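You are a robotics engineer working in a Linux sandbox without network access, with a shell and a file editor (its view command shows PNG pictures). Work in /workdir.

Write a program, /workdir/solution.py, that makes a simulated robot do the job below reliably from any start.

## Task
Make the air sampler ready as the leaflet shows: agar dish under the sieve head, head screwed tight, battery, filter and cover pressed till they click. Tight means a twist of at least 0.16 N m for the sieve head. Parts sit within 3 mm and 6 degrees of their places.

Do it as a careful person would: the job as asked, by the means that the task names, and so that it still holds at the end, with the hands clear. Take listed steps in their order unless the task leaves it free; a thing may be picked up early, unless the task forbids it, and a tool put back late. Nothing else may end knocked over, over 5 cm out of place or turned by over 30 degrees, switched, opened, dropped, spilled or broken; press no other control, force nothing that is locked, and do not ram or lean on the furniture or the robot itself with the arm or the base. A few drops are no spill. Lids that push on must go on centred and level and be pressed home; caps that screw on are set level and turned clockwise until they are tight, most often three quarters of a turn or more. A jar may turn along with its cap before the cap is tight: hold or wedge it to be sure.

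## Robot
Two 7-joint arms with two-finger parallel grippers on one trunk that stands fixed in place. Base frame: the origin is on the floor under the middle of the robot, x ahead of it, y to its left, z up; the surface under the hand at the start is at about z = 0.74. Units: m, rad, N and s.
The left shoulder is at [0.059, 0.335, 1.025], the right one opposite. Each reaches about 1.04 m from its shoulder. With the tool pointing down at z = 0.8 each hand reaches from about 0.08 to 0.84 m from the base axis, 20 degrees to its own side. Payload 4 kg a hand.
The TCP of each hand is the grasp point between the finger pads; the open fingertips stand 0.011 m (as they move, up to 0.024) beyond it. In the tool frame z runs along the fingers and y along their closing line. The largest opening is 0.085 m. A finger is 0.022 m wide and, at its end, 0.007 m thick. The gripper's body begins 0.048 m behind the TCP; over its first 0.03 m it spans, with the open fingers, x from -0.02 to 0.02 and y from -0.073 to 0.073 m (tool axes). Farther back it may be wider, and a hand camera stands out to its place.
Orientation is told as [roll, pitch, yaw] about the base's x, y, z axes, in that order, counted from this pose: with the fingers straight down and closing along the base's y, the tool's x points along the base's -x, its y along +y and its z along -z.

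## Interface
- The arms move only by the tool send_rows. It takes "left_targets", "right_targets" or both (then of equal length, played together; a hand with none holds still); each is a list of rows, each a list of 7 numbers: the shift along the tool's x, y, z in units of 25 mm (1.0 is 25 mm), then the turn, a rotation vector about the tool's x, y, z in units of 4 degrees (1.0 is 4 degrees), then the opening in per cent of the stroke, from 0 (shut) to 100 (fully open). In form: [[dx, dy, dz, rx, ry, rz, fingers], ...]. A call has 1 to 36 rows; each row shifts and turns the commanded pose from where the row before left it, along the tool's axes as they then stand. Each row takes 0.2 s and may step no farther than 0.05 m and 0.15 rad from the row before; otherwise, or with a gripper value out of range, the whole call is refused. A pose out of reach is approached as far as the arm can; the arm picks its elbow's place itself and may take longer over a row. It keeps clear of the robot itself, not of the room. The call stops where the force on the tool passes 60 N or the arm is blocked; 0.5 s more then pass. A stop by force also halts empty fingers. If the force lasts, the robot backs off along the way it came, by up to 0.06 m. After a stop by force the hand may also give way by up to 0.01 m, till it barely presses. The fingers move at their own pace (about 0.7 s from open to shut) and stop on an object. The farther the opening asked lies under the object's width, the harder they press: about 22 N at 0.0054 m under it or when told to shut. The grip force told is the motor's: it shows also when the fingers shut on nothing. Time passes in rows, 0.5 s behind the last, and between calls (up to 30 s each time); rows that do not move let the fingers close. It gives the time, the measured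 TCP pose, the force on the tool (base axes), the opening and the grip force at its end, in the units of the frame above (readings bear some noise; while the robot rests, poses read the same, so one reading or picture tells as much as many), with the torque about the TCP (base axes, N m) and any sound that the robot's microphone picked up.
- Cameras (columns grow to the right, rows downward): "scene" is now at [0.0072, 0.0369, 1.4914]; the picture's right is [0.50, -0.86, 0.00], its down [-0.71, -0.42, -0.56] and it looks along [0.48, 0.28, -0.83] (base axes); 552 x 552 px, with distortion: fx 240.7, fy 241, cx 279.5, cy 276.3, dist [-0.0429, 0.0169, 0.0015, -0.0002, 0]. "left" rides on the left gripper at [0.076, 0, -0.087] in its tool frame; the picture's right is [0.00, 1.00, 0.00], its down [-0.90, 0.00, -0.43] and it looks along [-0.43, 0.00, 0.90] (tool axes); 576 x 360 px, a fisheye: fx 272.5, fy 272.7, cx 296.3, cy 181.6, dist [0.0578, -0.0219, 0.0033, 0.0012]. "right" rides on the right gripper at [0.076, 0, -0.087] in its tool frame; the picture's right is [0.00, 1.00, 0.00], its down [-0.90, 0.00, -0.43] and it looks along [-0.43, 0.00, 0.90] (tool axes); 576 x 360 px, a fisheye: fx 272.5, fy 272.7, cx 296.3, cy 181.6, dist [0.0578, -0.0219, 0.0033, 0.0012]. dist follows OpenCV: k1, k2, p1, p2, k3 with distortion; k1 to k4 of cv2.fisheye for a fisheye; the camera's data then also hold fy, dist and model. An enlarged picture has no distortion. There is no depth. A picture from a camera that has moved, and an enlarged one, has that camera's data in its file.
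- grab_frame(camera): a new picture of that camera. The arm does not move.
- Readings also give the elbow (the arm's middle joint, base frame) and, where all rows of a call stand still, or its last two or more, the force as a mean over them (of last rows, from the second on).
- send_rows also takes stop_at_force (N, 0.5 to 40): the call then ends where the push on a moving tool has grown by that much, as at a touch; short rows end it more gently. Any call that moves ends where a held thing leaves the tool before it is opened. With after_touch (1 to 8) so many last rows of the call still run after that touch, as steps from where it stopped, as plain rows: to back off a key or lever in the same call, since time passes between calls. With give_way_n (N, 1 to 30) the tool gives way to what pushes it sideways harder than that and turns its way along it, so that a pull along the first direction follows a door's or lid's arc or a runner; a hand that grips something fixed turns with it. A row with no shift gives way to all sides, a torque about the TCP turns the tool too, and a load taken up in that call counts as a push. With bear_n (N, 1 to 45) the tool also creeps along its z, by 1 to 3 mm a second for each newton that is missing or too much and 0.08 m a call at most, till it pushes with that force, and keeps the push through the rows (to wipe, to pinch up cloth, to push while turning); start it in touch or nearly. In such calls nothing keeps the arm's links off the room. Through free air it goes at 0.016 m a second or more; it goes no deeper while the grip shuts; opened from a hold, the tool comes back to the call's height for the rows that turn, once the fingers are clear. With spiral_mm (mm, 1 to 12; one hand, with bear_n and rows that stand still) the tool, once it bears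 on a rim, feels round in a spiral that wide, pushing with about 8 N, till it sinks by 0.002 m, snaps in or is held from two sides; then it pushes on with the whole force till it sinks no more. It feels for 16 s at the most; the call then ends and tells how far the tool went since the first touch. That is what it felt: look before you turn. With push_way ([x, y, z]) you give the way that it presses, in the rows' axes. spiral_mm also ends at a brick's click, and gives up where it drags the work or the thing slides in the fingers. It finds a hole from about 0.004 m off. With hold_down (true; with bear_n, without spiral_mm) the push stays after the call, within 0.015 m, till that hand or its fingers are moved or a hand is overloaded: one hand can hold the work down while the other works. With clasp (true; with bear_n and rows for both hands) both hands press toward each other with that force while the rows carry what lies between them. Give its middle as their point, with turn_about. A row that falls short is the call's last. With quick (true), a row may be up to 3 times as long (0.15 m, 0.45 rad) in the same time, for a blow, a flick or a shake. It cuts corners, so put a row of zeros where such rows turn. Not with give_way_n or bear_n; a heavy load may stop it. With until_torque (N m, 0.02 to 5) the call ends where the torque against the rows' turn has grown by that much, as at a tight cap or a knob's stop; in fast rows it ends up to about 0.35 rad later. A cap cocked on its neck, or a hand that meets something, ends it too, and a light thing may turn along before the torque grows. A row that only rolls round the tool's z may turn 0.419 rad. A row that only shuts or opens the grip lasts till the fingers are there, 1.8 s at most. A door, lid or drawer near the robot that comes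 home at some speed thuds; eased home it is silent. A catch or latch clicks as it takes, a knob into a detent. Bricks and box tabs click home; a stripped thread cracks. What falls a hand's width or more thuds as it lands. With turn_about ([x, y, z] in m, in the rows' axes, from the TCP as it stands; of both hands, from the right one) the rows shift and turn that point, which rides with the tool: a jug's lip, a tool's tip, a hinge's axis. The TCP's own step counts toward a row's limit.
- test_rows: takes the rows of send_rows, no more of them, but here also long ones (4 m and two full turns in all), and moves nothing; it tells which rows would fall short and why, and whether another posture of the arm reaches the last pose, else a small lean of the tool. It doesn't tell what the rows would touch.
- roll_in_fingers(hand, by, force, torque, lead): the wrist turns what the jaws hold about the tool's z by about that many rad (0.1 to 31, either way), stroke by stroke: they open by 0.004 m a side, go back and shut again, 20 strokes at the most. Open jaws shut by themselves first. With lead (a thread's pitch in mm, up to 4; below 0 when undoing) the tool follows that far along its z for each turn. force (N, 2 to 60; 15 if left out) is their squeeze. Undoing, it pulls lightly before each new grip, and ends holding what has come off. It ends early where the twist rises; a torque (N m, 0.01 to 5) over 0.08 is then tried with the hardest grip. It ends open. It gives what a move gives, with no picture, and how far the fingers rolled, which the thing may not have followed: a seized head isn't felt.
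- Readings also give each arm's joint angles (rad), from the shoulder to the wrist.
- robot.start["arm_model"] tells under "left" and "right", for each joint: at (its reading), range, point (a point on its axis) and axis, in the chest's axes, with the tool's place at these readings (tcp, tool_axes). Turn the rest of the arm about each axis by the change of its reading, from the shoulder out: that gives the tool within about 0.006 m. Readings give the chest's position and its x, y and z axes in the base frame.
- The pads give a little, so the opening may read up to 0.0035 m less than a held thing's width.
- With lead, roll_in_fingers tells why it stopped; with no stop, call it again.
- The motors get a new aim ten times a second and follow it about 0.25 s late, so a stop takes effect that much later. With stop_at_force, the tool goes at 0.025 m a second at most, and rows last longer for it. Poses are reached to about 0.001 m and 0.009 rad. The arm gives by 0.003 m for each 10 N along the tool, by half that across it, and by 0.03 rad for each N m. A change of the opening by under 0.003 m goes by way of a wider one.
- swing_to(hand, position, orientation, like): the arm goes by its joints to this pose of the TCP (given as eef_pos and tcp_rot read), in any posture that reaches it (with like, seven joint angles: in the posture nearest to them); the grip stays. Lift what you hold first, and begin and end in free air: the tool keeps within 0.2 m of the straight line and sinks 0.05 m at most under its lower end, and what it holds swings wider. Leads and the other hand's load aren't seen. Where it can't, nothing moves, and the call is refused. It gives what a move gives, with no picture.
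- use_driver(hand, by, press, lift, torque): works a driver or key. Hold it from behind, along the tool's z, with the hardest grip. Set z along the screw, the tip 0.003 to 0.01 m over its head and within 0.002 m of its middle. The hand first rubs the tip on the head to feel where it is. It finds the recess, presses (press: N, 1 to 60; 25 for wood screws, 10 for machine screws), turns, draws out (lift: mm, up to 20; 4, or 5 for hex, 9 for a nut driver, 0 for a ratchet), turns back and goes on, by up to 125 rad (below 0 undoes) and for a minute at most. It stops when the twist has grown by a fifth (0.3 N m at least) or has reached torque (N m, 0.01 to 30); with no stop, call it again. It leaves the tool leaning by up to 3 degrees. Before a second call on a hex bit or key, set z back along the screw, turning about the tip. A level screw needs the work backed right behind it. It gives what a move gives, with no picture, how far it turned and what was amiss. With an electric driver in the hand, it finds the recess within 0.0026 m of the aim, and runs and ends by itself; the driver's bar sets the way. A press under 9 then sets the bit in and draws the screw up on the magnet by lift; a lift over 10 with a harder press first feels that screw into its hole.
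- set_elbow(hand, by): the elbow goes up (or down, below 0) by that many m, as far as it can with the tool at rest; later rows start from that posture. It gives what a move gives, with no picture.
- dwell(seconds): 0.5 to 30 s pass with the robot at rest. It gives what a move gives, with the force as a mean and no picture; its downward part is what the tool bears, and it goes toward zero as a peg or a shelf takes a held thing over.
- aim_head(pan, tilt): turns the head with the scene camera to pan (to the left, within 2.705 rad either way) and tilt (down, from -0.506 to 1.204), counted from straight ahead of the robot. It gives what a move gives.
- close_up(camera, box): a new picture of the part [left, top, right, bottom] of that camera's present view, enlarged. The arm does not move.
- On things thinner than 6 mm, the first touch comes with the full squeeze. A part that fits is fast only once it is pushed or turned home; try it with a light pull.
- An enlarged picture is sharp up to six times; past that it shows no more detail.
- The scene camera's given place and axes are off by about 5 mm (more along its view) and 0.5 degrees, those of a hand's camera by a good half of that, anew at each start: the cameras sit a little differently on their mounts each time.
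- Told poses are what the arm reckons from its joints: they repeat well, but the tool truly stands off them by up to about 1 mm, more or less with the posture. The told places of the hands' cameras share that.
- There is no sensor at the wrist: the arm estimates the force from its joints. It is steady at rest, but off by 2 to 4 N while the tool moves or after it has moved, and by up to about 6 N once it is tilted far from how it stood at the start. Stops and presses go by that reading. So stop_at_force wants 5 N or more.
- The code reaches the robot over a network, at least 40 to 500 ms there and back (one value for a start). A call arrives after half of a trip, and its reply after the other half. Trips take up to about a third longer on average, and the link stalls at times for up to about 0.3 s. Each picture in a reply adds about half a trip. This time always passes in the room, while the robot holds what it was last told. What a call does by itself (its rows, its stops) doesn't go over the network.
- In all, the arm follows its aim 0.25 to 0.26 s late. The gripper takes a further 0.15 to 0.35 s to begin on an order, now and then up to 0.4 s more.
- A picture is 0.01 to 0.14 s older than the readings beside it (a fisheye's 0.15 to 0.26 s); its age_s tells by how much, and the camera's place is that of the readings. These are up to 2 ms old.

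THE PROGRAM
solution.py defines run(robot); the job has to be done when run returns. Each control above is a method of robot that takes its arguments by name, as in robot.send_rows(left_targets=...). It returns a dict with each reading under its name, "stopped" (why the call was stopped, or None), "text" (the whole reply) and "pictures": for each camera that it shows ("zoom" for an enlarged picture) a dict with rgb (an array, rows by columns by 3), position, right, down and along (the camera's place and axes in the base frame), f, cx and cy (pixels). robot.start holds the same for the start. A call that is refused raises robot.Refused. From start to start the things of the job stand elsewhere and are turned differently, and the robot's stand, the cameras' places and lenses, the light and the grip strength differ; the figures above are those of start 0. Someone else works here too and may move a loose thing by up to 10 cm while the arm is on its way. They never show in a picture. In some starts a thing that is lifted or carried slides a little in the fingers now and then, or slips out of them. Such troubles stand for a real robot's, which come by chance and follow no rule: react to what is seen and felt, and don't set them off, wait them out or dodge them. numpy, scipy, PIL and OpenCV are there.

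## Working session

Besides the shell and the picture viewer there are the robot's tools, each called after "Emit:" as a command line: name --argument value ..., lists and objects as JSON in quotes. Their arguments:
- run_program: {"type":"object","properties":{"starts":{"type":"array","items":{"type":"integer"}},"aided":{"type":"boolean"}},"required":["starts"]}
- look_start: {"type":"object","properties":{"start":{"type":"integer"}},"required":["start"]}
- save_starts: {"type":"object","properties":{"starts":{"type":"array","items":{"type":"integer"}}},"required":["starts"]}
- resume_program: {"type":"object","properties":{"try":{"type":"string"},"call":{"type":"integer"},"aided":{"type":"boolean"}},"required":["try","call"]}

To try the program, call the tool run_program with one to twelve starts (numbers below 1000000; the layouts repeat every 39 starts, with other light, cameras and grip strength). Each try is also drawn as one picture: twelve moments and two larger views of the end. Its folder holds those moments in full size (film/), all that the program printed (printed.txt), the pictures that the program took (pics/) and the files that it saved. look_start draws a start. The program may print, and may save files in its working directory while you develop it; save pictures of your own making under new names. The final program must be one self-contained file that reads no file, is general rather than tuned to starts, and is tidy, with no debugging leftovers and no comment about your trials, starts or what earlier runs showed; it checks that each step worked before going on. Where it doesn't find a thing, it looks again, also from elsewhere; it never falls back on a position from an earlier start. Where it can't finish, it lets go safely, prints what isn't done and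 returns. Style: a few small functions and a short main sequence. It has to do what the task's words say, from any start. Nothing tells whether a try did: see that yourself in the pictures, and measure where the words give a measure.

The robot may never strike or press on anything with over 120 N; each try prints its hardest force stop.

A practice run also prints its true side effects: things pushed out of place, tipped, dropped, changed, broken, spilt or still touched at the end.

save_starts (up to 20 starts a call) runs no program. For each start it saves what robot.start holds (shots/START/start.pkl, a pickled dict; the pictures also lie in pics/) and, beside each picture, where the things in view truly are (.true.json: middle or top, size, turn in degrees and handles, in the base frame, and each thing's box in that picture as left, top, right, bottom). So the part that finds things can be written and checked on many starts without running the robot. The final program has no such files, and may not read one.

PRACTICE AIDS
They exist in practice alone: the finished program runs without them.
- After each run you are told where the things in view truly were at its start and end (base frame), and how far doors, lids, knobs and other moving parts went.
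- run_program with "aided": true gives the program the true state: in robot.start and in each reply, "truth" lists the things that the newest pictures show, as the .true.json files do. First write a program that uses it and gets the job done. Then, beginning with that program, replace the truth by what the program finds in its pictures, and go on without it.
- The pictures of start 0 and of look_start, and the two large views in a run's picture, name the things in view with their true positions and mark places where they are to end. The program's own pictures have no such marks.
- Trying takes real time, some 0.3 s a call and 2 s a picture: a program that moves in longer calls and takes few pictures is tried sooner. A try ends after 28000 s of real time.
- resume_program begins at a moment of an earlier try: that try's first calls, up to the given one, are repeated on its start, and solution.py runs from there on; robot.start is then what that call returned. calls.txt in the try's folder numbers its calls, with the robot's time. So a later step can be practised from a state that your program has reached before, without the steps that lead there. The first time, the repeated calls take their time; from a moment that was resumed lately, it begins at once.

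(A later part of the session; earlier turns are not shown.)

```bash
cd /workdir && sed -n 420,950p solution.py
```

```text
    middles = places + carry(np.array(turns), probes).mean((0, 1))
    to_colour = cv2.distanceTransform((view.maps[main.colour] < 0.3).astype(np.uint8), cv2.DIST_L2, 3)
    pixels = view.project(middles)
    near = view.holds(pixels)
    near[near] = (to_colour[tuple(pixels[near].astype(int).T[::-1])] / view.picture["f"]
                  * np.linalg.norm(middles[near] - view.pose[:3, 3], axis=1) < 0.05)
    places = places[near][view.shows(middles[near])]
    for turn in turns if len(places) else ():
        pixels = view.project(places[:, None] + carry(turn, probes))
        likely = places[(sample(view.maps[main.colour], pixels) * view.holds(pixels)).mean(1) > 0.3]
        if len(likely):
            scores = colour_score(view, solids, turn, likely)
            found += [(scores[k], shifted(turn, likely[k])) for k in np.argsort(-scores)[:max(40 // len(turns), 4)]]
    best = []
    for score, pose in sorted(found, key=lambda entry: -entry[0]):
        if score < least_score or len(best) == count:
            break
        if all(gap(pose, other) > 0.012 + 0.15 * main.half_x or turn_between(pose, other) > 0.6 for _, other in best):
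            best.append((score, pose))
    return best


# --------------------------------------------------------------------------------------- arms

class Trouble(Exception):
    """A step did not come out as it should."""


class NoRoom(Trouble):
    """Neither hand can get to where it is needed."""


STROKE = 0.085
WIDE, NEAR = (180, 0), (125, 25)    # parts of a hand camera's view: half size and drop, in pixels


class Arm:
    """One arm with its gripper and camera."""

    def __init__(self, robot, side):
        self.robot, self.side, self.reply = robot, side, robot.start
        model = robot.start["arm_model"][side]
        points = np.array(model["point"] + [model["tcp"]]) + robot.start["chest position"]
        self.shoulder = np.r_[points[0, :2], points[1, 2]]
        self.links = np.linalg.norm(np.diff(points[1::2], axis=0), axis=1)
        self.sense = -np.sign(model["axis"][0][2])
        self.mount = inv(self.pose) @ camera_pose(robot.start["pictures"][side])
        self.mount_support = 0.0
        self.home = self.pose
        self.jaws = STROKE
        self.load = None        # the name of the held part
        self.grip = None        # its pose in the tool frame
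        self.heard = ""
        self.shunned = []       # poses that it could not get to

    def read(self, name):
        return np.array(self.reply[f"{self.side}_{name}"])

    @property
    def pose(self):
        return frame(self.read("eef_pos"), *self.read("tcp_rot")[::-1]) @ TOOL_DOWN

    @property
    def parked(self):
        return gap(self.pose, self.home) < 0.02

    @property
    def twisted(self):
        return abs(self.read("joint angles")[2]) > 1.2

    def to_polar(self, pose):
        """Radius and bearing from the shoulder, height, wrist turn, pitch and roll of a tool pose."""
        x, y = pose[:2, 3] - self.shoulder[:2]
        yaw, pitch, roll = angles_of(pose @ TOOL_DOWN)
        bearing = np.arctan2(y, x)
        return np.array([np.hypot(x, y), bearing, pose[2, 3], (yaw - bearing) % (2 * np.pi) - np.pi, pitch, roll])

    def from_polar(self, polar):
        radius, bearing, height, turn, pitch, roll = np.transpose(polar)
        places = [self.shoulder[0] + radius * np.cos(bearing), self.shoulder[1] + radius * np.sin(bearing), height]
        return frame(np.transpose(places), turn + bearing + np.pi, pitch, roll) @ TOOL_DOWN

    def sweep(self, stops):
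        """Poses a row apart that lead through some polar poses."""
        polar = []
        for start, end in zip(stops, stops[1:]):
            out, around, up, turn, pitch, roll = end - start
            length = np.linalg.norm([out, around * max(start[0], end[0]), up])
            count = int(max(length / 0.035, (abs(turn + around) + abs(pitch) + abs(roll)) / 0.14)) + 1
            polar.append(np.linspace(start, end, count + 1)[1:])
        return self.from_polar(np.vstack(polar))

    def joints_for(self, poses):
        """Joint angles that reach the poses with the elbow up."""
        upper, fore, hand = self.links
        x, y, z = np.moveaxis(poses[..., :3, 3] - hand * poses[..., :3, 2] - self.shoulder, -1, 0)
        bearing = np.arctan2(y, x)
        elbow = np.arccos(np.clip((x * x + y * y + z * z - upper ** 2 - fore ** 2) / (2 * upper * fore), -1, 1))
        lift = np.arctan2(np.hypot(x, y), z) - np.arctan2(fore * np.sin(elbow), upper + fore * np.cos(elbow))
        wrist = inv(frame(yaw=bearing, pitch=lift + elbow)) @ poses
        twist = np.arctan2(wrist[..., 1, 2], wrist[..., 0, 2])
        bend = np.arccos(wrist[..., 2, 2].clip(-1, 1))
        roll = np.arctan2(-wrist[..., 2, 1], wrist[..., 2, 0])
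        return np.stack([-self.sense * bearing, lift, 0 * lift, elbow, self.sense * twist, bend,
                         self.sense * roll], -1)

    def elbow_for(self, poses):
        turn, lift = np.moveaxis(self.joints_for(poses)[..., :2], -1, 0)
        return self.shoulder + self.links[0] * frame(yaw=-self.sense * turn, pitch=lift)[..., :3, 2]

    def strain(self, poses):
        """0 for a comfortable posture, 1 or more for one too near the ends of the joints."""
        elbow, twist, bend, roll = np.moveaxis(np.abs(self.joints_for(poses))[..., 3:], -1, 0)
        return np.max([(1.0 - elbow) / 0.55, (elbow - 2.25) / 0.2, (twist - 1.2) / 1.2, (bend - 1.75) / 0.2,
                       (0.45 - bend) / 0.3, (roll - 1.9) / 0.7], axis=0).clip(0)

    def take_in(self, reply):
        self.reply = reply
        self.heard += " " + str(reply.get("heard", ""))

    def follow(self, poses, start=None, **options):
        """Sends the tool through the poses, a row each. Gives why it stopped, if it did."""
        steps = inv(np.array([self.pose if start is None else start, *poses[:-1]])) @ poses
        turns = Rotation.from_matrix(steps[:, :3, :3]).as_rotvec(degrees=True)
        rows = np.c_[steps[:, :3, 3] / 0.025, turns / 4, np.full(len(steps), 100 * self.jaws / STROKE)].tolist()
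        for first in range(0, len(rows), 36):
            self.take_in(self.robot.send_rows(**{f"{self.side}_targets": rows[first:first + 36]}, **options))
            if "out of reach" in self.reply["text"] or "arm was blocked" in self.reply["text"]:
                self.shunned.append(poses[-1])
                raise Trouble(f"the {self.side} arm fell short of its aim")
            if self.reply["stopped"]:
                return self.reply["stopped"]
        return None

    def run_through(self, poses, start=None):
        stopped = self.follow(poses, start)
        if stopped:
            raise Trouble(stopped)

    def move(self, goal):
        """A straight move through free air."""
        self.run_through(line(self.pose, goal, 0.025))

    def feel(self, goal, force, step=0.005):
        """A slow straight move that ends early at a push. Gives whether it did."""
        return bool(self.follow(line(self.pose, goal, step), stop_at_force=force))

    def approach(self, goal):
        """A slow straight move on which nothing should be touched."""
        if self.feel(goal, 8) and gap(self.pose, goal) > 0.002:
            self.shunned.append(goal)
            raise Trouble(f"the {self.side} hand met something on its way")

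    def swing(self, goal):
        self.take_in(self.robot.swing_to(hand=self.side, position=goal[:3, 3].tolist(),
                                         orientation=angles_of(goal @ TOOL_DOWN)[::-1].tolist(),
                                         like=self.joints_for(goal).tolist()))
        if self.reply["stopped"]:
            raise Trouble(self.reply["stopped"])

    def raise_elbow(self):
        self.take_in(self.robot.set_elbow(hand=self.side, by=0.15))

    def set_jaws(self, opening):
        self.jaws = np.clip(opening, 0, STROKE)
        self.follow([self.pose])

    def close_on(self, width, squeeze):
        self.set_jaws(width - squeeze)
        if abs(self.read("opening") - width) > 0.004:
            raise Trouble(f"the {self.side} fingers did not close on the part")

    def look(self, part_of_view):
        half, drop = part_of_view
        lens = self.robot.start["pictures"][self.side]
        column, row = round(lens["cx"]), lens["rgb"].shape[0] // 2 + drop
        box = [column - half, row - half, column + half, row + half]
        picture = self.robot.close_up(camera=self.side, box=box)["pictures"]["zoom"]
        return View(picture, self.pose @ self.mount, [(hand_solids(self.read("opening")), self.pose)])

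    def calibrate(self):
        """Finds how the camera truly sits on the hand, from the open finger pads in its picture."""
        view = self.look(NEAR)
        view.screens = []
        slack = np.array([0.003] * 3 + [0.006] * 3)
        pose, offsets = self.pose @ ACROSS, np.linspace(-0.009, 0.009, 7)
        for tries in (grid(offsets, [0], offsets[1::2]), grid([0], offsets), grid([0], offsets / 3)):
            pose, support = best_fit(fit(view, OPEN_PADS, guess, slack) for guess in pose @ frame(tries))
        pose = pose @ inv(ACROSS)
        if support > self.mount_support:
            self.mount, self.mount_support = inv(pose) @ view.pose, support


def line(start, goal, step):
    """Poses a row apart on the straight way from start to goal."""
    turn = Rotation.from_matrix((inv(start) @ goal)[:3, :3]).as_rotvec()
    count = int(max(gap(start, goal) / step, np.linalg.norm(turn) / 0.14)) + 1
    share = np.linspace(0, 1, count + 1)[1:, None]
    poses = frame(start[:3, 3] + share * (goal - start)[:3, 3])
    poses[:, :3, :3] = start[:3, :3] @ Rotation.from_rotvec(share * turn).as_matrix()
    return poses


# -------------------------------------------------------------------------------------- bench

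class Bench:
    """The arms, and where things stood when they were last seen."""

    def __init__(self, robot):
        self.robot = robot
        self.arms = [Arm(robot, "left"), Arm(robot, "right")]
        self.loose = {}         # poses in the base frame
        self.fitted = {}        # poses in the sampler's frame
        self.secured = set()    # parts that have clicked or are screwed tight

    def pose_of(self, name):
        return self.loose["sampler"] @ self.fitted[name] if name in self.fitted else self.loose[name]

    def seat(self, name):
        return self.loose["sampler"] @ frame((PARTS[name].x, 0, PARTS[name].seat))

    def room_at(self, points):
        """How far points are from the wall and the furniture."""
        return distance([(ROOM, self.loose["table"])], points)

    def shape(self, look):
        """The solids that make up a look; the sampler's include the parts that are fitted to it."""
        fitted = self.fitted if look == "sampler" else {}
        return SHAPES[look] + [solid._replace(x=seat[0, 3], low=solid.low + seat[2, 3], high=solid.high + seat[2, 3])
                               for part, seat in fitted.items() for solid in SHAPES[part]]

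    def things(self, but=None):
        """The leaflet, the sampler and the parts as (solids, pose) bodies."""
        poses = {name: self.pose_of(name) for name in [*self.loose, *(self.fitted if but != "sampler" else ())]}
        poses.update({arm.load: arm.pose @ arm.grip for arm in self.arms if arm.load})
        return [(BOARD if name == "leaflet" else SHAPES[name], pose)
                for name, pose in poses.items() if name not in (but, "table")]


# ----------------------------------------------------------------------------------- planning

TRAVEL_Z = TABLE_Z + 0.165      # the height of the TCP on the way from place to place
MOST_LEAN = np.radians(58)
LEANS = np.radians([0, 8, -8, 15, -15, 22, -22, 32, -32, 45, -45])
SLANTS = np.radians([45, -45, 54, -54, 75, -75, 100, -100, 120, -120, 135, -135, 144, -144])


def above(poses):
    poses = poses.copy()
    poses[..., 2, 3] = poses[..., 2, 3].clip(TRAVEL_Z)
    return poses


def cost(bench, arm, poses, opening, but, margin):
    """How awkward each pose is for a hand; infinite where it can't go."""
    strain = arm.strain(poses)
    usable = (strain < 1) & (poses[..., 2, 2] < -np.cos(MOST_LEAN))
    total = np.where(usable, strain ** 2, np.inf)
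    centres, radii = hand_balls(opening)
    points = carry(poses[usable], centres)
    idle = [(IDLE_HAND, other.home) for other in bench.arms if other is not arm]
    for body in [(ROOM, bench.loose["table"]), (TRUNK, frame())] + idle + bench.things(but):
        room = (distance([body], points) - radii).min(-1)
        total[usable] += np.where(room > 0, 2 * ramp(room, margin, 0) ** 2, np.inf)
    return total


def descent_cost(bench, arm, poses, opening, but):
    """The cost of coming straight down to each pose, best with level fingers and the elbow off the wall."""
    way = [poses + share * (above(poses) - poses) for share in (0, 0.12, 0.35, 1)]
    elbow_room = bench.room_at(arm.elbow_for(poses))
    return (cost(bench, arm, np.array(way), opening, but, 0.015).max(0) + 100 * poses[:, 2, 1] ** 2
            + np.where(elbow_room > 0.14, 20 * ramp(elbow_room, 0.26, 0.14) ** 2, np.inf))


def detour(arm, poses):
    """A cost that favours the hand that is out already, turned as it is, and not as it failed before."""
    failures = sum((gap(poses, goal) < 0.2) & (turn_between(poses, goal) < 0.3) for goal in arm.shunned)
    return 0.1 * np.sqrt(turn_between(poses, arm.pose)) + 0.1 * arm.parked + failures ** 2


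def easiest(bench, arm, poses, opening, but=None):
    """The cost and the pose that suits a hand best."""
    costs = descent_cost(bench, arm, poses, opening, but) + detour(arm, poses)
    return costs.min(), poses[costs.argmin()]


def cheapest(options, what):
    """The rest of the option whose first entry, its cost, is lowest."""
    best = min(options, key=lambda option: option[0], default=[np.inf])
    if np.isinf(best[0]):
        raise NoRoom(f"no hand has room to {what}")
    return best[1:]


def route_cost(bench, arm, route):
    """Favours short ways that keep well clear of things, and a held part over the table."""
    costs = 0.2 + cost(bench, arm, route, max(arm.jaws, arm.read("opening")), arm.load, 0.05)
    if arm.load:
        costs += ramp((inv(bench.loose["table"]) @ route)[:, 1, 3], -0.12, -0.22)
    return costs[:-1].sum()


def sweep_to(bench, arm, goal):
    """Takes a hand to a pose above the things by a short, clear way, turning where there is room."""
    start, end = arm.to_polar(arm.pose), arm.to_polar(goal)
    bearings = [start[1], end[1], (start[1] + end[1]) / 2, -0.5 * arm.sense]
    routes = [arm.sweep([start, end])] + [
        arm.sweep([start, np.r_[via, start[3:] * kept], np.r_[via, end[3:] * kept], end])
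        for via in grid(np.arange(0.26, 0.7, 0.08), bearings, [max(start[2], end[2])])
        for kept in ([1, 1, 1], [1, 0, 0])]
    costs = [route_cost(bench, arm, route) for route in routes]
    if np.isinf(min(costs)):
        arm.shunned.append(goal)
        raise Trouble(f"the {arm.side} hand has no clear way")
    arm.run_through(routes[np.argmin(costs)])


def park(bench, arm):
    if not arm.parked:
        sweep_to(bench, arm, arm.home)


def unwind(bench, arm, goal):
    """Draws a hand in, facing a goal, and there takes the twist out of its shoulder."""
    _, bearing, _, turn, _, _ = arm.to_polar(goal)
    for radius in (0.27, 0.32, 0.37):
        facing = arm.from_polar([radius, bearing, 1.0, np.clip(turn, -2, 2), 0, 0])
        sweep_to(bench, arm, facing)
        arm.swing(facing)
        if not arm.twisted:
            return


def travel(bench, arm, goal):
    """Parks the other arm and brings this one out, with its elbow up, to a pose above the things."""
    for other in bench.arms:
        if other is not arm:
            park(bench, other)
    if arm.parked:
        unwind(bench, arm, goal)
    sweep_to(bench, arm, goal)
    if bench.room_at(arm.read("elbow")) < min(0.23, bench.room_at(arm.elbow_for(goal)) - 0.03):
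        arm.raise_elbow()


def draw_back(bench, arm):
    """Pulls an arm in, sets its elbow up and parks it as far to its side as the room allows."""
    _, bearing, height, turn, _, _ = arm.to_polar(arm.pose)
    arm.move(arm.from_polar([0.3, bearing, max(height, 1.0), turn, 0, 0]))
    turn = -1.5 * arm.sense * np.sign(arm.read("joint angles")[6])
    arm.swing(arm.from_polar([0.3, bearing, 1.0, turn, 0, 0]))
    arm.calibrate()
    arc = arm.sweep(np.array([[0.26, arm.sense * bearing, 1.0, turn, 0, 0] for bearing in (-0.6, 1.5)]))
    clear = np.cumprod(bench.room_at(arc[:, :3, 3]) > 0.15)
    arm.home = arc[max(clear.sum() - 1, 0)]
    park(bench, arm)
    if arm.mount_support < 0.8:
        arm.calibrate()
    if arm.mount_support < 0.5:
        raise Trouble(f"the {arm.side} camera does not show the finger pads clearly")


def holds(name):
    """Ways to hold a part: a penalty, the width held and tool poses all round it, in its frame."""
    part = PARTS[name]
    for lean, (quarters, width) in product(LEANS, enumerate(part.widths)):
        depth = (part.hold - part.tips - 0.011 * abs(np.sin(lean))) / np.cos(lean)
        if depth > MM:
            tool = frame(part.hold * UP, quarters * np.pi / 2, lean) @ TOOL_DOWN
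            yield 2 * abs(lean), width, symmetries(name) @ tool @ frame((depth - fingertip(width)) * UP)


def slanting_holds(name):
    """Holds for a fallen part: across its body, with room to stand it up, or at worst by its ends."""
    body = body_of(name)
    halves = [body.half_x, body.half_y]
    for lean, quarters in product(SLANTS, range(len(set(halves)))):
        way, width = -np.array([np.sin(lean), 0, np.cos(lean)]), 2 * halves[1 - quarters]
        room = [halves[quarters], 0, (body.high - body.low) / 2] - 0.011 * np.abs(way[::-1]) - 0.003
        tips = (body.low + body.high) / 2 * UP + np.sign(way) * np.minimum(room, 0.008 * np.abs(way))
        tool = frame(yaw=quarters * np.pi / 2) @ frame(tips, pitch=lean) @ TOOL_DOWN
        yield 8 * abs(lean), width, symmetries(name) @ tool @ frame(-fingertip(width) * UP)
    length = height_of(name)
    by_ends = frame(length / 2 * UP, roll=np.pi / 2) @ TOOL_DOWN @ frame((0.003 - fingertip(length)) * UP)
    yield 20, length, spins(36) @ by_ends


def touches(point):
    """Ways to put the shut fingertips on a point from above: a penalty and tool poses all round it."""
    for lean in LEANS[:9]:
        tool = frame(pitch=lean) @ TOOL_DOWN @ frame((0.01 * np.sign(lean), 0, -fingertip(0)))
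        yield 2 * abs(lean), frame(point) @ spins(24) @ tool


def lets_stand(tool, width):
    """Whether a part in this hold can be stood on the table."""
    centres, radii = hand_balls(width + 0.008)
    return tool[2, 2] < -np.cos(MOST_LEAN) and (carry(tool, centres)[:, 2] > radii).all()


def symmetries(name):
    return spins(2 if name == "battery" else 36)


def rolls(name):
    return spins(4 if name == "battery" else 36)


# ------------------------------------------------------------------------------------ finding

ON_TABLE = np.array([0.01, 0.01, 0.0003, 0.004, 0.004, 0.15])
LEANING = np.array([0.005, 0.005, 0.002, 0.15, 0.15, 0.15])
PROPPED = np.array([0.01, 0.01, 0.01, 0.2, 0.2, 0.2])
SLID = np.array([0.002, 0.0007, 0.002, 0.01, 0.004, 0.02])
SWUNG = np.array([0.002, 0.0007, 0.002, 0.01, 0.06, 0.02])
IN_SEAT = np.array([0.002, 0.002, 0.002, 0.04, 0.04, 0.04])
SEARCH_X, SEARCH_Y = (-0.65, 0.4), (-0.22, 0.22)    # in the table's frame
Sighting = namedtuple("Sighting", "pose support edges merit")
COLOUR_WEIGHT = 0.6     # of the colour score, beside the edge support, in a merit
# The least colour score and edge support with which a thing counts as found.
CONVINCING = {"leaflet": (0.45, 0.5), "sampler": (0.46, 0.55), "battery": (0.6, 0.55), "filter": (0.48, 0.5),
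              "dish": (0.5, 0.5), "head": (0.75, 0.45), "cover": (0.6, 0.6),
              "fallen dish": (0.8, 0.58), "fallen head": (0.88, 0.55), "upturned head": (0.5, 0.78),
              "seated battery": (0.3, 0.5), "seated filter": (0.1, 0.55), "seated dish": (0.08, 0.33),
              "seated head": (0, 0.45), "seated cover": (0.3, 0.5)}
# The tilts, in degrees, at which a fallen part comes to rest; an upturned head is sought apart.
RESTS = {name: (90, 180) for name in PARTS} | {"head": (90,), "cover": (141, 180)}


def find_table(bench):
    """Looks for the table round the spot that the head looks at, and turns the head till it shows."""
    for pan in (None, 0.0, 0.6, -0.6, 1.2, -1.2):
        if pan is not None:
            bench.robot.aim_head(pan=pan, tilt=0.95)
        view = View(bench.robot.grab_frame(camera="scene")["pictures"]["scene"])
        spot = view.pose[:3, 3] + view.pose[:3, 2] * (TABLE_Z - view.pose[2, 3]) / view.pose[2, 2]
        places = spot + grid(*[np.arange(-0.36, 0.37, 0.02)] * 2)
        for _, rough in search(view, SHAPES["table"], places, spins(72)[36:], 1, 0.35):
            pose, support = best_fit(fit(view, SHAPES["table"], guess, ON_TABLE * [3, 3, 0, 0, 0, 1])
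                                     for guess in rough @ frame(grid([-0.03, 0, 0.03], [0, 0.035, 0.07])))
            if support > 0.42:
                return pose
    raise Trouble("the table is nowhere to be seen")


def tilted(name, tilt, count):
    """The different ways in which a part can lean by so many degrees, with its middle at the origin."""
    sides = spins(4)[:2 if name == "battery" and tilt % 180 else 1]
    headings = spins(count)[:count if tilt % 180 else count // 2 if name == "battery" else 1]
    return combined(headings, frame(pitch=np.radians(tilt)) @ frame(-height_of(name) / 2 * UP) @ sides)


def table_spots(bench, step, heights=(0.0,)):
    """A grid over the table and the free end of the one next to it."""
    spots = grid(np.arange(*SEARCH_X, step), np.arange(*SEARCH_Y, step), heights)
    return carry(bench.loose["table"], spots[distance([(ROOM[2:], frame())], spots) > 0])


def standing_poses(bench, name):
    """The places and turns in which a thing may stand, and how unsure each of them is."""
    table = bench.loose["table"]
    if name == "leaflet":
        return (carry(table, grid(np.arange(-0.22, 0.22, 0.008), np.arange(-0.04, 0.16, 0.008))),
                frame(yaw=angles_of(table)[0] + np.linspace(-0.3, 0.3, 13), roll=np.radians(75)), ON_TABLE)
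    if name == "sampler":
        return table_spots(bench, 0.008), spins(48), ON_TABLE
    return table_spots(bench, 0.004), [grounded(name, turn) for turn in tilted(name, 0, 24)], ON_TABLE


def fallen_poses(bench, name, tilts=None):
    turns = [grounded(name, turn) for tilt in tilts or RESTS[name] for turn in tilted(name, tilt, 24)]
    return table_spots(bench, 0.004), turns, ON_TABLE


def propped_poses(bench, name):
    """Places and turns of a part that has fallen on or against another thing."""
    places = table_spots(bench, 0.007, np.arange(0.02, 0.12, 0.015))
    room = distance(bench.things(name), places)
    turns = np.vstack([tilted(name, tilt, 12) for tilt in range(0, 181, 20)])
    return places[(room > 0.005) & (room < 0.032)], turns, PROPPED


def is_propped(bench, name, pose):
    """Whether a part in this pose is near enough to another thing to rest on it."""
    points = grid(*[np.arange(-0.033, 0.052, 0.003)] * 3)
    inside = points[distance([(SHAPES[name], frame())], points) < MM]
    return distance(bench.things(name), carry(pose, inside)).min() < 0.011


def sightings(bench, view, look, places, turns, slack):
    """The convincing poses among some places and turns."""
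    solids, (least_score, least_support) = bench.shape(look), CONVINCING[look]
    for score, guess in search(view, solids, places, turns, 8, least_score):
        pose, support = fit(view, solids, guess, slack)
        if support > least_support:
            yield Sighting(pose, support, borne_out(view, solids, pose, support),
                           COLOUR_WEIGHT * score + support + 0.05 * pose[2, 2])


def seat_sightings(view, name, seat):
    """The pose of a part in its seat, if it shows there."""
    least_score, least_support = CONVINCING["seated " + name]
    pose, support = refit(view, SHAPES[name], seat, IN_SEAT)
    if support > least_support and view.shows(pose[:3, 3] + height_of(name) * UP):
        score = colour_score(view, SHAPES[name], shifted(pose, -pose[:3, 3]), pose[None, :3, 3])[0]
        if score > least_score:
            yield Sighting(pose, support, borne_out(view, SHAPES[name], pose, support),
                           COLOUR_WEIGHT * score + support)


def find_anew(bench, view, name, thorough):
    """The best sighting of a thing anywhere in a view: standing, fallen, in its seat or propped."""
    thorough = thorough and name in PARTS and view.is_close
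    seen = [Sighting(None, 0, 0, 0), *sightings(bench, view, name, *standing_poses(bench, name))]
    if name in COLOURFUL or thorough:
        seen += sightings(bench, view, FALLEN_LOOKS.get(name, name), *fallen_poses(bench, name))
    if name == "head" and thorough:
        seen += sightings(bench, view, "upturned head", *fallen_poses(bench, name, [180]))
    if thorough and gap(view.pose, bench.seat(name)) < 0.35:
        seen += seat_sightings(view, name, bench.seat(name))
    if name in COLOURFUL and thorough and max(sighting.support for sighting in seen) < 0.8:
        to_beat = 1.1 * max(sighting.edges for sighting in seen)
        seen += [sighting for sighting in sightings(bench, view, name, *propped_poses(bench, name))
                 if sighting.support > 0.72 and sighting.edges > to_beat and is_propped(bench, name, sighting.pose)]
    return max(seen, key=lambda sighting: sighting.merit)


def spigot_shows(view, pose):
    """Of the points in the filter's spigot that stand out from its body, how many more are blue than not."""
    body = view.project(carry(pose, hull(SHAPES["filter"][:-1])))
```

```bash
cd /workdir && sed -n 950,1468p solution.py
```

```text
    body = view.project(carry(pose, hull(SHAPES["filter"][:-1])))
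    silhouette = cv2.convexHull(body.astype(np.float32))
    points = carry(pose, MM * grid(range(-5, 6, 2), range(-5, 6, 2), [1, 3, 5]))
    pixels = view.project(points)
    clear = view.shows(points) & [cv2.pointPolygonTest(silhouette, pixel, True) < -2 for pixel in pixels]
    return (2 * sample(view.maps["blue"], pixels[None])[0] - 1) @ clear


def looks_reversed(view, name, pose):
    """Whether a part shows to be end for end: by the head's rims, the filter's spigot, the battery's band."""
    other, lying = pose @ end_for_end(name), abs(pose[2, 2]) < 0.5
    if name == "head" and (inv(pose) @ view.pose)[2, 3] > 0.7 * gap(pose, view.pose):
        to_beat = max(CONVINCING["upturned head"][1], refit(view, SHAPES[name], pose, ON_TABLE)[1])
        return refit(view, SHAPES["upturned head"], other, ON_TABLE)[1] > to_beat
    if name == "filter" and lying:
        return spigot_shows(view, other) > spigot_shows(view, pose) + 4
    if name == "battery" and lying:
        kept, turned = (match_outline(view, SHAPES[name], way, 5)[-1].sum() for way in (pose, other))
        return turned > 1.1 * kept + 5
    return False


def right_way_round(view, name, pose, before):
    """Parts that look alike from both ends lie the way round that they did, unless they show otherwise."""
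    if name in ("battery", "filter", "head") and pose[:2, 2] @ before[:2, 2] < -0.75:
        pose = pose @ end_for_end(name)
    return pose @ end_for_end(name) if view.is_close and looks_reversed(view, name, pose) else pose


def locate(bench, view, name, thorough=True, least_support=0.5):
    """Measures a loose thing where it was last seen or, if it fits clearly better, elsewhere."""
    view, pose, support, look_about = view.behind(bench.things(name)), bench.loose.get(name), 0, True
    standing = pose is None or pose[2, 2] > 0.7
    if pose is not None:
        pose, support = refit(view, bench.shape(name if standing else FALLEN_LOOKS.get(name, name)), pose, ON_TABLE)
        support *= support > least_support
        look_about = support < 0.8 and name != "leaflet" and (thorough or view.shows(pose[:3, 3] + 0.02 * UP))
    if look_about:
        other = find_anew(bench, view, name, thorough)
        if other.support > support + 0.1 * standing:
            pose, support = other.pose, other.support
    if support:
        bench.loose[name] = right_way_round(view, name, pose, bench.loose.get(name, pose))
    return support > 0


def confirm(bench, view, name):
    """Measures a thing once more, just before the hand gets to it. Gives the correction."""
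    before = bench.loose[name]
    seen = locate(bench, view, name, least_support=0.38)
    if not seen or gap(before, bench.loose[name]) > 0.006 or turn_between(before, bench.loose[name]) > 0.2:
        raise Trouble(f"the {name} is no longer where it was")
    return bench.loose[name] @ inv(before)


def notice(bench, view, wanted):
    """Brings the places of the loose things in a view up to date. Gives whether the wanted one shows."""
    in_use = [*bench.fitted, *(arm.load for arm in bench.arms)]
    names = [name for name in ("leaflet", "sampler", *PARTS)
             if name not in in_use and (view.is_close or name == wanted or name not in bench.loose)]
    return wanted in [name for name in names if locate(bench, view, name, name == wanted)]


def overview(bench):
    """An enlarged picture of the table from the head camera."""
    view = View(bench.robot.grab_frame(camera="scene")["pictures"]["scene"])
    pixels = view.project(carry(bench.loose["table"], grid(SEARCH_X, SEARCH_Y)))
    middle, half = (pixels.min(0) + pixels.max(0)) / 2, np.ptp(pixels, axis=0).max() / 2 + 5
    box = np.r_[middle - half, middle + half].round().astype(int).clip(0, len(view.rgb)).tolist()
    return View(bench.robot.close_up(camera="scene", box=box)["pictures"]["zoom"])


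def look_down_at(bench, spot):
    """A wide view of a spot on the table from a hand camera, high above it."""
    options = []
    for arm, lean in product(bench.arms, (0, -0.45, 0.45)):
        tool = frame(pitch=lean) @ TOOL_DOWN @ frame((0.075, 0, -0.24))
        awkward, pose = easiest(bench, arm, frame([*spot[:2], TABLE_Z]) @ spins(24) @ tool, STROKE)
        options.append((awkward + 3 * abs(lean), arm, pose))
    arm, pose = cheapest(options, "look at the table")
    arm.jaws = arm.jaws if arm.load else STROKE
    travel(bench, arm, pose)
    return arm.look(WIDE)


def close_views(bench, wanted):
    """Views from the hands: from where they are, where the head sees a thing, then spot by spot."""
    for arm in bench.arms:
        if not arm.parked:
            yield arm.look(WIDE)
            park(bench, arm)
    if notice(bench, overview(bench), wanted):
        yield look_down_at(bench, bench.loose[wanted][:3, 3])
    for spot in carry(bench.loose["table"], grid([0, 0.25, -0.25, -0.47], [-0.05])):
        yield look_down_at(bench, spot)


def find_leaning(bench, views, name):
    """Tries every tilt where the views show most of a part's colour. Gives the pose that they agree on best."""
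    def agreement(pose):
        fits = [(view, *fit(view, solids, pose, IN_SEAT, spans=SPANS[3:])) for view in views]
        return sum(support ** 2 * borne_out(view, solids, pose, support) for view, pose, support in fits)

    look, views = FALLEN_LOOKS.get(name, name), [view.behind(bench.things(name)) for view in views]
    solids, (least_score, least_support), found = SHAPES[look], CONVINCING[look], []
    turns = [grounded(name, turn) for tilt in range(18, 181, 18) for turn in tilted(name, tilt, 16)]
    for view in views:
        for _, rough in search(view, solids, *fallen_poses(bench, name)[:2], 1, 0.8 * least_score):
            x, y, _ = rough[:3, 3] + height_of(name) / 2 * rough[:3, 2]
            places = grid(*[np.linspace(-0.012, 0.012, 7)] * 2) + [x, y, TABLE_Z]
            for turn in turns:
                guess = shifted(turn, places[colour_score(view, solids, turn, places).argmax()])
                found.append(fit(view, solids, guess, LEANING, frame((x, y, TABLE_Z + 0.02)), SPANS[1:]))
    return max((pose for pose, support in found if support > least_support), key=agreement, default=None)


def survey(bench, wanted, doubting=False):
    """Looks about till a view shows a thing; failing that, or if in doubt, takes all the views together."""
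    views = []
    for view in close_views(bench, wanted):
        if notice(bench, view, wanted) and not doubting:
            return
        views.append(view)
    pose = find_leaning(bench, views, wanted) if wanted in PARTS else None
    if pose is None:
        raise Trouble(f"the {wanted} is nowhere to be seen")
    bench.loose[wanted] = pose


# -------------------------------------------------------------------------------------- steps

HANDY = (0.45, 0)               # a spot that both arms reach with ease
LEAD = 0.003 / (2 * np.pi)      # how far the sieve head sinks for each radian
TIGHT_SEAT = 0.052
TIGHT_TWIST = 0.2
FIRM_TWIST = 0.32     # ends a stroke at the end of the thread
HARD_TWIST = 0.55     # ends a stroke anywhere


def get_ready(bench):
    bench.loose["table"] = find_table(bench)
    for arm in bench.arms:
        draw_back(bench, arm)
        arm.calibrate()
    if not notice(bench, overview(bench), "leaflet"):
        survey(bench, "leaflet")
    rough = dict(bench.loose)
    survey(bench, "sampler")
    head_camera_error = (bench.loose["sampler"] - rough.get("sampler", np.inf))[:3, 3]
    if np.linalg.norm(head_camera_error) < 0.035:
        for name in rough:
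            if name == "leaflet" or bench.loose[name] is rough[name]:
                bench.loose[name] = shifted(rough[name], head_camera_error)


def hover(bench, wanted, plan):
    """Brings a hand above the pose that a plan gives, planning anew until the view from there agrees."""
    if wanted and wanted not in bench.loose:
        survey(bench, wanted)
    arm, pose, *_ = plan()
    for _ in range(5):
        arm.jaws = arm.jaws if arm.load else STROKE
        travel(bench, arm, above(pose))
        if not notice(bench, arm.look(WIDE), wanted) and wanted:
            survey(bench, wanted)
        arm, pose, *details = plan()
        if gap(arm.pose, above(pose)) < 0.02 and turn_between(arm.pose, pose) < 0.3:
            return arm, pose, *details
    raise Trouble("things do not stay where they were seen")


def pick_up(bench, name):
    """Lifts a part, if possible in a hold in which the same hand can put it in."""
    def plan():
        options = []
        for arm, (penalty, width, tools) in product(bench.arms, [*holds(name), *slanting_holds(name)]):
            putting, _ = easiest(bench, arm, bench.seat(name) @ tools, width + 0.008, name)
            regripping = 12 if lets_stand(tools[0], width) else 35
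            for cramped, opening in ((0, width + 0.016), (2, width + 0.007)):
                taking, pose = easiest(bench, arm, bench.loose[name] @ tools, opening, name)
                options.append((penalty + cramped + taking + min(putting, regripping), arm, pose, width, opening))
        return cheapest(options, f"take the {name}")

    arm, pose, width, opening = hover(bench, name, plan)
    arm.jaws = opening
    arm.move(shifted(pose, 0.05 * UP))
    pose = confirm(bench, arm.look(NEAR), name) @ pose
    arm.approach(pose)
    arm.close_on(width, 0.008)
    arm.load, arm.grip = name, inv(arm.pose) @ bench.loose.pop(name)
    arm.grip[1, 3] = -arm.grip[1, 2] * height_of(name) / 2
    arm.move(above(arm.pose))
    return arm


def measure_load(arm, view):
    """Finds how the held part lies in the fingers now: as it did, unless slid or swung fits better."""
    def edges(result):
        return borne_out(view, solids, *result)

    tool, solids = arm.pose, SHAPES[arm.load]
    slides = frame(grid([-0.004, 0, 0.004], [0], np.arange(0, 0.013, 0.003)))
    swings = combined(slides[1::2], frame(pitch=np.array([-0.2, 0.2])))
    pose, support = refit(view, solids, tool @ arm.grip, SLID, tool)
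    for changes, slack, good_enough in ((slides, SLID, 0.85), (slides, SWUNG, 0.78), (swings, SWUNG, 0.6)):
        if support < good_enough:
            other = max((fit(view, solids, guess, slack, tool) for guess in tool @ changes @ arm.grip), key=edges)
            if other[1] > support + 0.05 and edges(other) > 1.1 * edges((pose, support)):
                pose, support = other
    if support < 0.4:
        raise Trouble(f"the {arm.load} is not seen in the fingers")
    arm.grip = inv(tool) @ pose


def let_go(arm):
    arm.set_jaws(arm.read("opening") + 0.008)
    arm.load = None
    arm.move(above(arm.pose))


def set_down(bench, arm):
    """Puts the held part on a free spot near both arms: upright if it can, else ready to be stood up."""
    def plan():
        spots = carry(bench.loose["table"], grid(np.arange(-0.3, 0.31, 0.04), np.arange(-0.11, 0.1, 0.03)))
        crowding = ramp(distance(bench.things(name), spots + 0.01 * UP), 0.07, 0.04)
        ranks = (10 * crowding + 3 * np.linalg.norm(spots[:, :2] - HANDY, axis=1))[crowding < 1].repeat(24)
        places = combined(frame(spots[crowding < 1]), spins(24))
        next_hold = places @ frame((height_of(name) / 2 + 0.018, 0, 0.026), pitch=np.pi / 4) @ TOOL_DOWN
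        standing_up = np.min([descent_cost(bench, hand, next_hold, 0.06, name) for hand in bench.arms], 0)
        options = []
        for tilt in (0, 45, 60, 141) if name == "cover" else (0, 90, 180):
            turns = frame(pitch=np.radians(tilt)) @ rolls(name)
            rest = grounded(name, turns[(turns @ inv(arm.grip))[:, 2, 2].argmin()])
            poses = places @ rest @ inv(arm.grip)
            elsewhere = 0.5 * (gap(above(poses), arm.pose) > 0.015)
            costs = (ranks + tilt + bool(tilt) * standing_up.clip(0, 20) + detour(arm, poses) + elsewhere
                     + descent_cost(bench, arm, poses, arm.read("opening") + 0.008, name))
            options.append((costs.min(), arm, poses[costs.argmin()]))
        return cheapest(options, f"set the {name} down")

    name = arm.load
    _, pose = hover(bench, None, plan)
    arm.move(shifted(pose, 0.025 * UP))
    arm.feel(shifted(pose, -MM * UP), 6, 0.002)
    bench.loose[name] = pose @ arm.grip
    let_go(arm)


def placing(bench, arm):
    """The cost and the tool pose of the easiest way to have the held part in its seat."""
    poses = bench.seat(arm.load) @ symmetries(arm.load) @ inv(arm.grip)
    return easiest(bench, arm, poses, arm.read("opening") + 0.008, arm.load)


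def ways_out(bench, name):
    """Ways to slide a part along the table, pushed from behind or drawn by a flat top.

    Gives a cost, where the fingertips begin, what they may touch there and their way.
    """
    points = carry(bench.loose[name], hull(SHAPES[name]))
    middle = (points.min(0) + points.max(0)) / 2
    for heading in spins(16)[:, :3, 0]:
        way = 0.05 * heading
        room = distance(bench.things(name), points + np.linspace(0, way, 6)[:, None]).min(1)
        if room.min() > min(room[0], 0.004) - MM and carry(inv(bench.loose["table"]), middle + way)[0, 1] > -0.16:
            rank = 50 * np.linalg.norm((middle + way)[:2] - HANDY) - 150 * min(room[-1], 0.04)
            behind = middle + (((points - middle) @ heading).min() - 0.012) * heading
            yield rank, np.r_[behind[:2], TABLE_Z + 0.006], None, way
            if name == "battery" or bench.loose[name][2, 2] < -0.9:
                yield rank, np.r_[middle[:2], points[:, 2].max() - 0.003], name, way


def slide_out(bench, name):
    """Slides a part that no hand has room to take toward the open, with shut fingers."""
    def plan():
        options = []
        for arm, (rank, start, touched, way) in product(bench.arms, ways_out(bench, name)):
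            for penalty, poses in touches(start):
                costs = (descent_cost(bench, arm, poses, 0, touched) + detour(arm, poses)
                         + descent_cost(bench, arm, shifted(poses, way), 0, name))
                options.append((rank + penalty + costs.min(), arm, poses[costs.argmin()], way))
        return cheapest(options, f"reach the {name}")

    try:
        arm, pose, way = hover(bench, name, plan)
    except NoRoom:
        survey(bench, name, doubting=True)
        raise
    arm.set_jaws(0)
    if not arm.feel(pose, 20):
        arm.feel(shifted(pose, way), 15)
    arm.move(above(arm.pose))
    survey(bench, name)


def fetch(bench, name):
    """Gets a part into a hand that can put it in; a fallen or far one is set down and taken anew."""
    for _ in range(5):
        try:
            arm = pick_up(bench, name)
        except NoRoom:
            slide_out(bench, name)
            continue
        if np.isfinite(placing(bench, arm)[0]):
            return arm
        set_down(bench, arm)
    raise Trouble(f"no hand can hold the {name} so that it goes in")


def insert(bench, arm):
    name, part = arm.load, PARTS[arm.load]

    def plan():
        awkward, pose = placing(bench, arm)
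        return cheapest([(awkward, arm, pose)], f"put the {name} in")

    def height():
        return (inv(bench.loose["sampler"]) @ arm.pose @ arm.grip)[2, 3]

    hover(bench, "sampler", plan)
    measure_load(arm, arm.look(NEAR))
    poised, entered = (part.mouth - part.seat + 0.006) * UP, (part.mouth + part.seat) / 2
    goal = plan()[1]
    arm.move(above(goal))
    arm.heard = ""
    arm.approach(shifted(goal, poised))
    view = arm.look(NEAR)
    measure_load(arm, view)
    confirm(bench, view, "sampler")
    goal = plan()[1]
    way_in = np.vstack([line(arm.pose, shifted(goal, poised - 0.003 * UP), 0.002),
                        line(shifted(goal, poised - 0.003 * UP), shifted(goal, -0.002 * UP), 0.002)])
    arm.follow(way_in, stop_at_force=7)
    if height() > entered:
        arm.follow([arm.pose] * 3, bear_n=8, spiral_mm=3, push_way=(-arm.pose[2, :3]).tolist())
    if height() > entered:
        raise Trouble(f"the {name} did not enter its seat")
    if name in CLICKING and "snap" not in arm.heard:
        arm.feel(shifted(arm.pose, (part.seat - height() - 0.012) * UP), 22, 0.002)
    if name in CLICKING and "snap" in arm.heard:
        bench.secured.add(name)
    bench.fitted[name] = frame((part.x, 0, part.seat))
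    let_go(arm)
    inspect(bench, arm, name)


def inspect(bench, arm, name):
    """Checks by a hand camera that a part sits where it belongs; if not, it counts as loose again."""
    def looks():
        if arm:
            yield arm.look(NEAR)
        yield look_down_at(bench, bench.seat(name)[:3, 3])
        survey(bench, "sampler")
        yield look_down_at(bench, bench.seat(name)[:3, 3])

    room = 0.006 if name in CLICKING and name not in bench.secured else 0.003
    for view in looks():
        if locate(bench, view, "sampler"):
            place = bench.pose_of(name)
            for pose, *_ in seat_sightings(view.behind(bench.things(name)), name, place):
                if gap(pose, place) < room and pose[2, 2] > np.cos(np.radians(5)):
                    return
    del bench.fitted[name]
    bench.secured.discard(name)
    raise Trouble(f"the {name} does not sit in its place")


def press_home(bench, name):
    """Presses on a part with shut fingers if it has not clicked yet."""
    def plan():
        options = []
        for arm, (penalty, poses) in product(bench.arms, touches(bench.seat(name)[:3, 3] + height_of(name) * UP)):
            awkward, pose = easiest(bench, arm, poses, 0, name)
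            options.append((awkward + penalty, arm, pose))
        return cheapest(options, f"press the {name}")

    arm, pose = hover(bench, "sampler", plan)
    arm.set_jaws(0)
    arm.heard = ""
    arm.feel(shifted(pose, -0.012 * UP), 32)
    arm.move(above(pose))
    if "snap" in arm.heard:
        bench.secured.add(name)
    arm.set_jaws(STROKE)
    inspect(bench, arm, name)
    if name not in bench.secured:
        raise Trouble(f"the {name} did not click")


def twist_head(bench, arm, hold, angle, gently):
    """One stroke from a hold in the head's frame: grip, turn clockwise, let go and turn back.

    Gives whether the head resisted on the way, and the twist that it held at the end.
    """
    def turned(angle, sink, step):
        share = np.linspace(0, 1, int(abs(angle) / step) + 2)
        return bench.pose_of("head") @ frame(-sink * share[:, None] * UP, -angle * share) @ hold

    width, free_height = PARTS["head"].widths[0], bench.fitted["head"][2, 3] - TIGHT_SEAT
    way = turned(angle, min(angle * LEAD, free_height), 0.07 if gently else 0.14)
    arm.close_on(width, 0.0065)
    unloaded = arm.read("moment")[2]
    if gently:
        for start, end in zip(way, way[1:]):
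            arm.run_through([end], start)
            run_down = angles_of(way[0] @ inv(end))[0] * LEAD > free_height
            resisted = arm.read("moment")[2] - unloaded > (FIRM_TWIST if run_down else HARD_TWIST)
            if resisted:
                break
    else:
        resisted = bool(arm.follow(way[1:], way[0], until_torque=0.45))
        end = arm.pose if resisted else way[-1]
    loaded = arm.read("moment")[2]
    arm.set_jaws(width + 0.008)
    twist, angle = loaded - arm.read("moment")[2], angles_of(way[0] @ inv(end))[0]
    bench.fitted["head"][2, 3] -= min(angle * LEAD, free_height)
    arm.run_through(turned(angle, 0, 0.14)[-2::-1], end)
    return resisted, twist


def screw_tight(bench):
    """Runs the sieve head down its thread, then turns it by short strokes till it holds the twist."""
    def plan():
        options, lowest = [], bench.loose["sampler"] @ frame((PARTS["head"].x, 0, TIGHT_SEAT))
        for arm, (penalty, width, tools) in product(bench.arms, holds("head")):
            costs = descent_cost(bench, arm, lowest @ tools, width + 0.008, "head")
            for steps in (12, 8, 4):
                worst = np.max([np.roll(costs, k) for k in range(steps + 1)], 0) + detour(arm, lowest @ tools)
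                hold = tools[worst.argmin()]
                options.append((penalty + worst.min() + 8 / steps, arm, bench.pose_of("head") @ hold,
                                hold, 2 * np.pi * steps / len(tools)))
        return cheapest(options, "turn the head")

    arm, start, hold, stroke = hover(bench, "sampler", plan)
    arm.jaws = PARTS["head"].widths[0] + 0.008
    arm.move(shifted(start, 0.025 * UP))
    confirm(bench, arm.look(NEAR), "sampler")
    arm.approach(bench.pose_of("head") @ hold)
    for _ in range(int(20 / stroke) + 10):
        free_turn = (bench.fitted["head"][2, 3] - TIGHT_SEAT) / LEAD - 0.3
        resisted = free_turn > 0.01 and twist_head(bench, arm, hold, min(free_turn, stroke), gently=False)[0]
        if (resisted or free_turn < stroke) and all(
                twist_head(bench, arm, hold, 0.69, gently=True)[1] > TIGHT_TWIST for _ in range(2)):
            break
    else:
        raise Trouble("the head does not come tight")
    bench.fitted["head"][2, 3] = TIGHT_SEAT
    arm.move(above(arm.pose))
    inspect(bench, arm, "head")
    bench.secured |= {"dish", "head"}


def back_off(bench):
    """Lifts the hands clear and puts down what they still hold."""
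    for arm in bench.arms:
        arm.take_in(bench.robot.dwell(seconds=0.5))
        if arm.read("opening") < arm.jaws + 0.002:
            arm.load = None
        if arm.pose[2, 3] < TRAVEL_Z - 0.005:
            if not arm.load:
                arm.set_jaws(arm.read("opening") + 0.006)
            arm.move(above(arm.pose))
    for arm in bench.arms:
        if arm.twisted and not arm.parked:
            unwind(bench, arm, arm.pose)
        if arm.load:
            set_down(bench, arm)


def recheck_dish(bench):
    """Makes sure that a mishap with the head has left the dish in its seat, unless the head hides it."""
    if "head" not in bench.loose:
        survey(bench, "head")
    if gap(bench.loose["head"], bench.seat("head")) > 0.02:
        inspect(bench, None, "dish")


def assemble(bench):
    """Fits and secures the parts in their order, going on from what is done already."""
    if "dish" in bench.fitted and "head" not in bench.fitted:
        recheck_dish(bench)
    for name in PARTS:
        if name not in bench.fitted:
            insert(bench, fetch(bench, name))
        if name in CLICKING and name not in bench.secured:
            press_home(bench, name)
        if name == "head" and name not in bench.secured:
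            screw_tight(bench)


def withdraw(bench):
    back_off(bench)
    for arm in bench.arms:
        park(bench, arm)


def persevere(step, bench, attempts):
    """Does a step, backing off and taking it up again after a trouble. Gives whether it got done."""
    troubles = Counter()
    while troubles.total() < attempts and max(troubles.values(), default=0) < 6:
        try:
            if troubles:
                back_off(bench)
            step(bench)
            return True
        except (Trouble, bench.robot.Refused) as trouble:
            print("Trouble:", trouble)
            troubles[str(trouble)] += 1
    return False


def run(robot):
    bench = Bench(robot)
    if persevere(get_ready, bench, 4):
        persevere(assemble, bench, 20)
    if not persevere(withdraw, bench, 3):
        print("The hands could not be taken clear.")
    undone = [name for name in PARTS if name not in bench.secured]
    print("Not fitted and secured: " + ", ".join(undone) if undone else "The air sampler is ready.")
```

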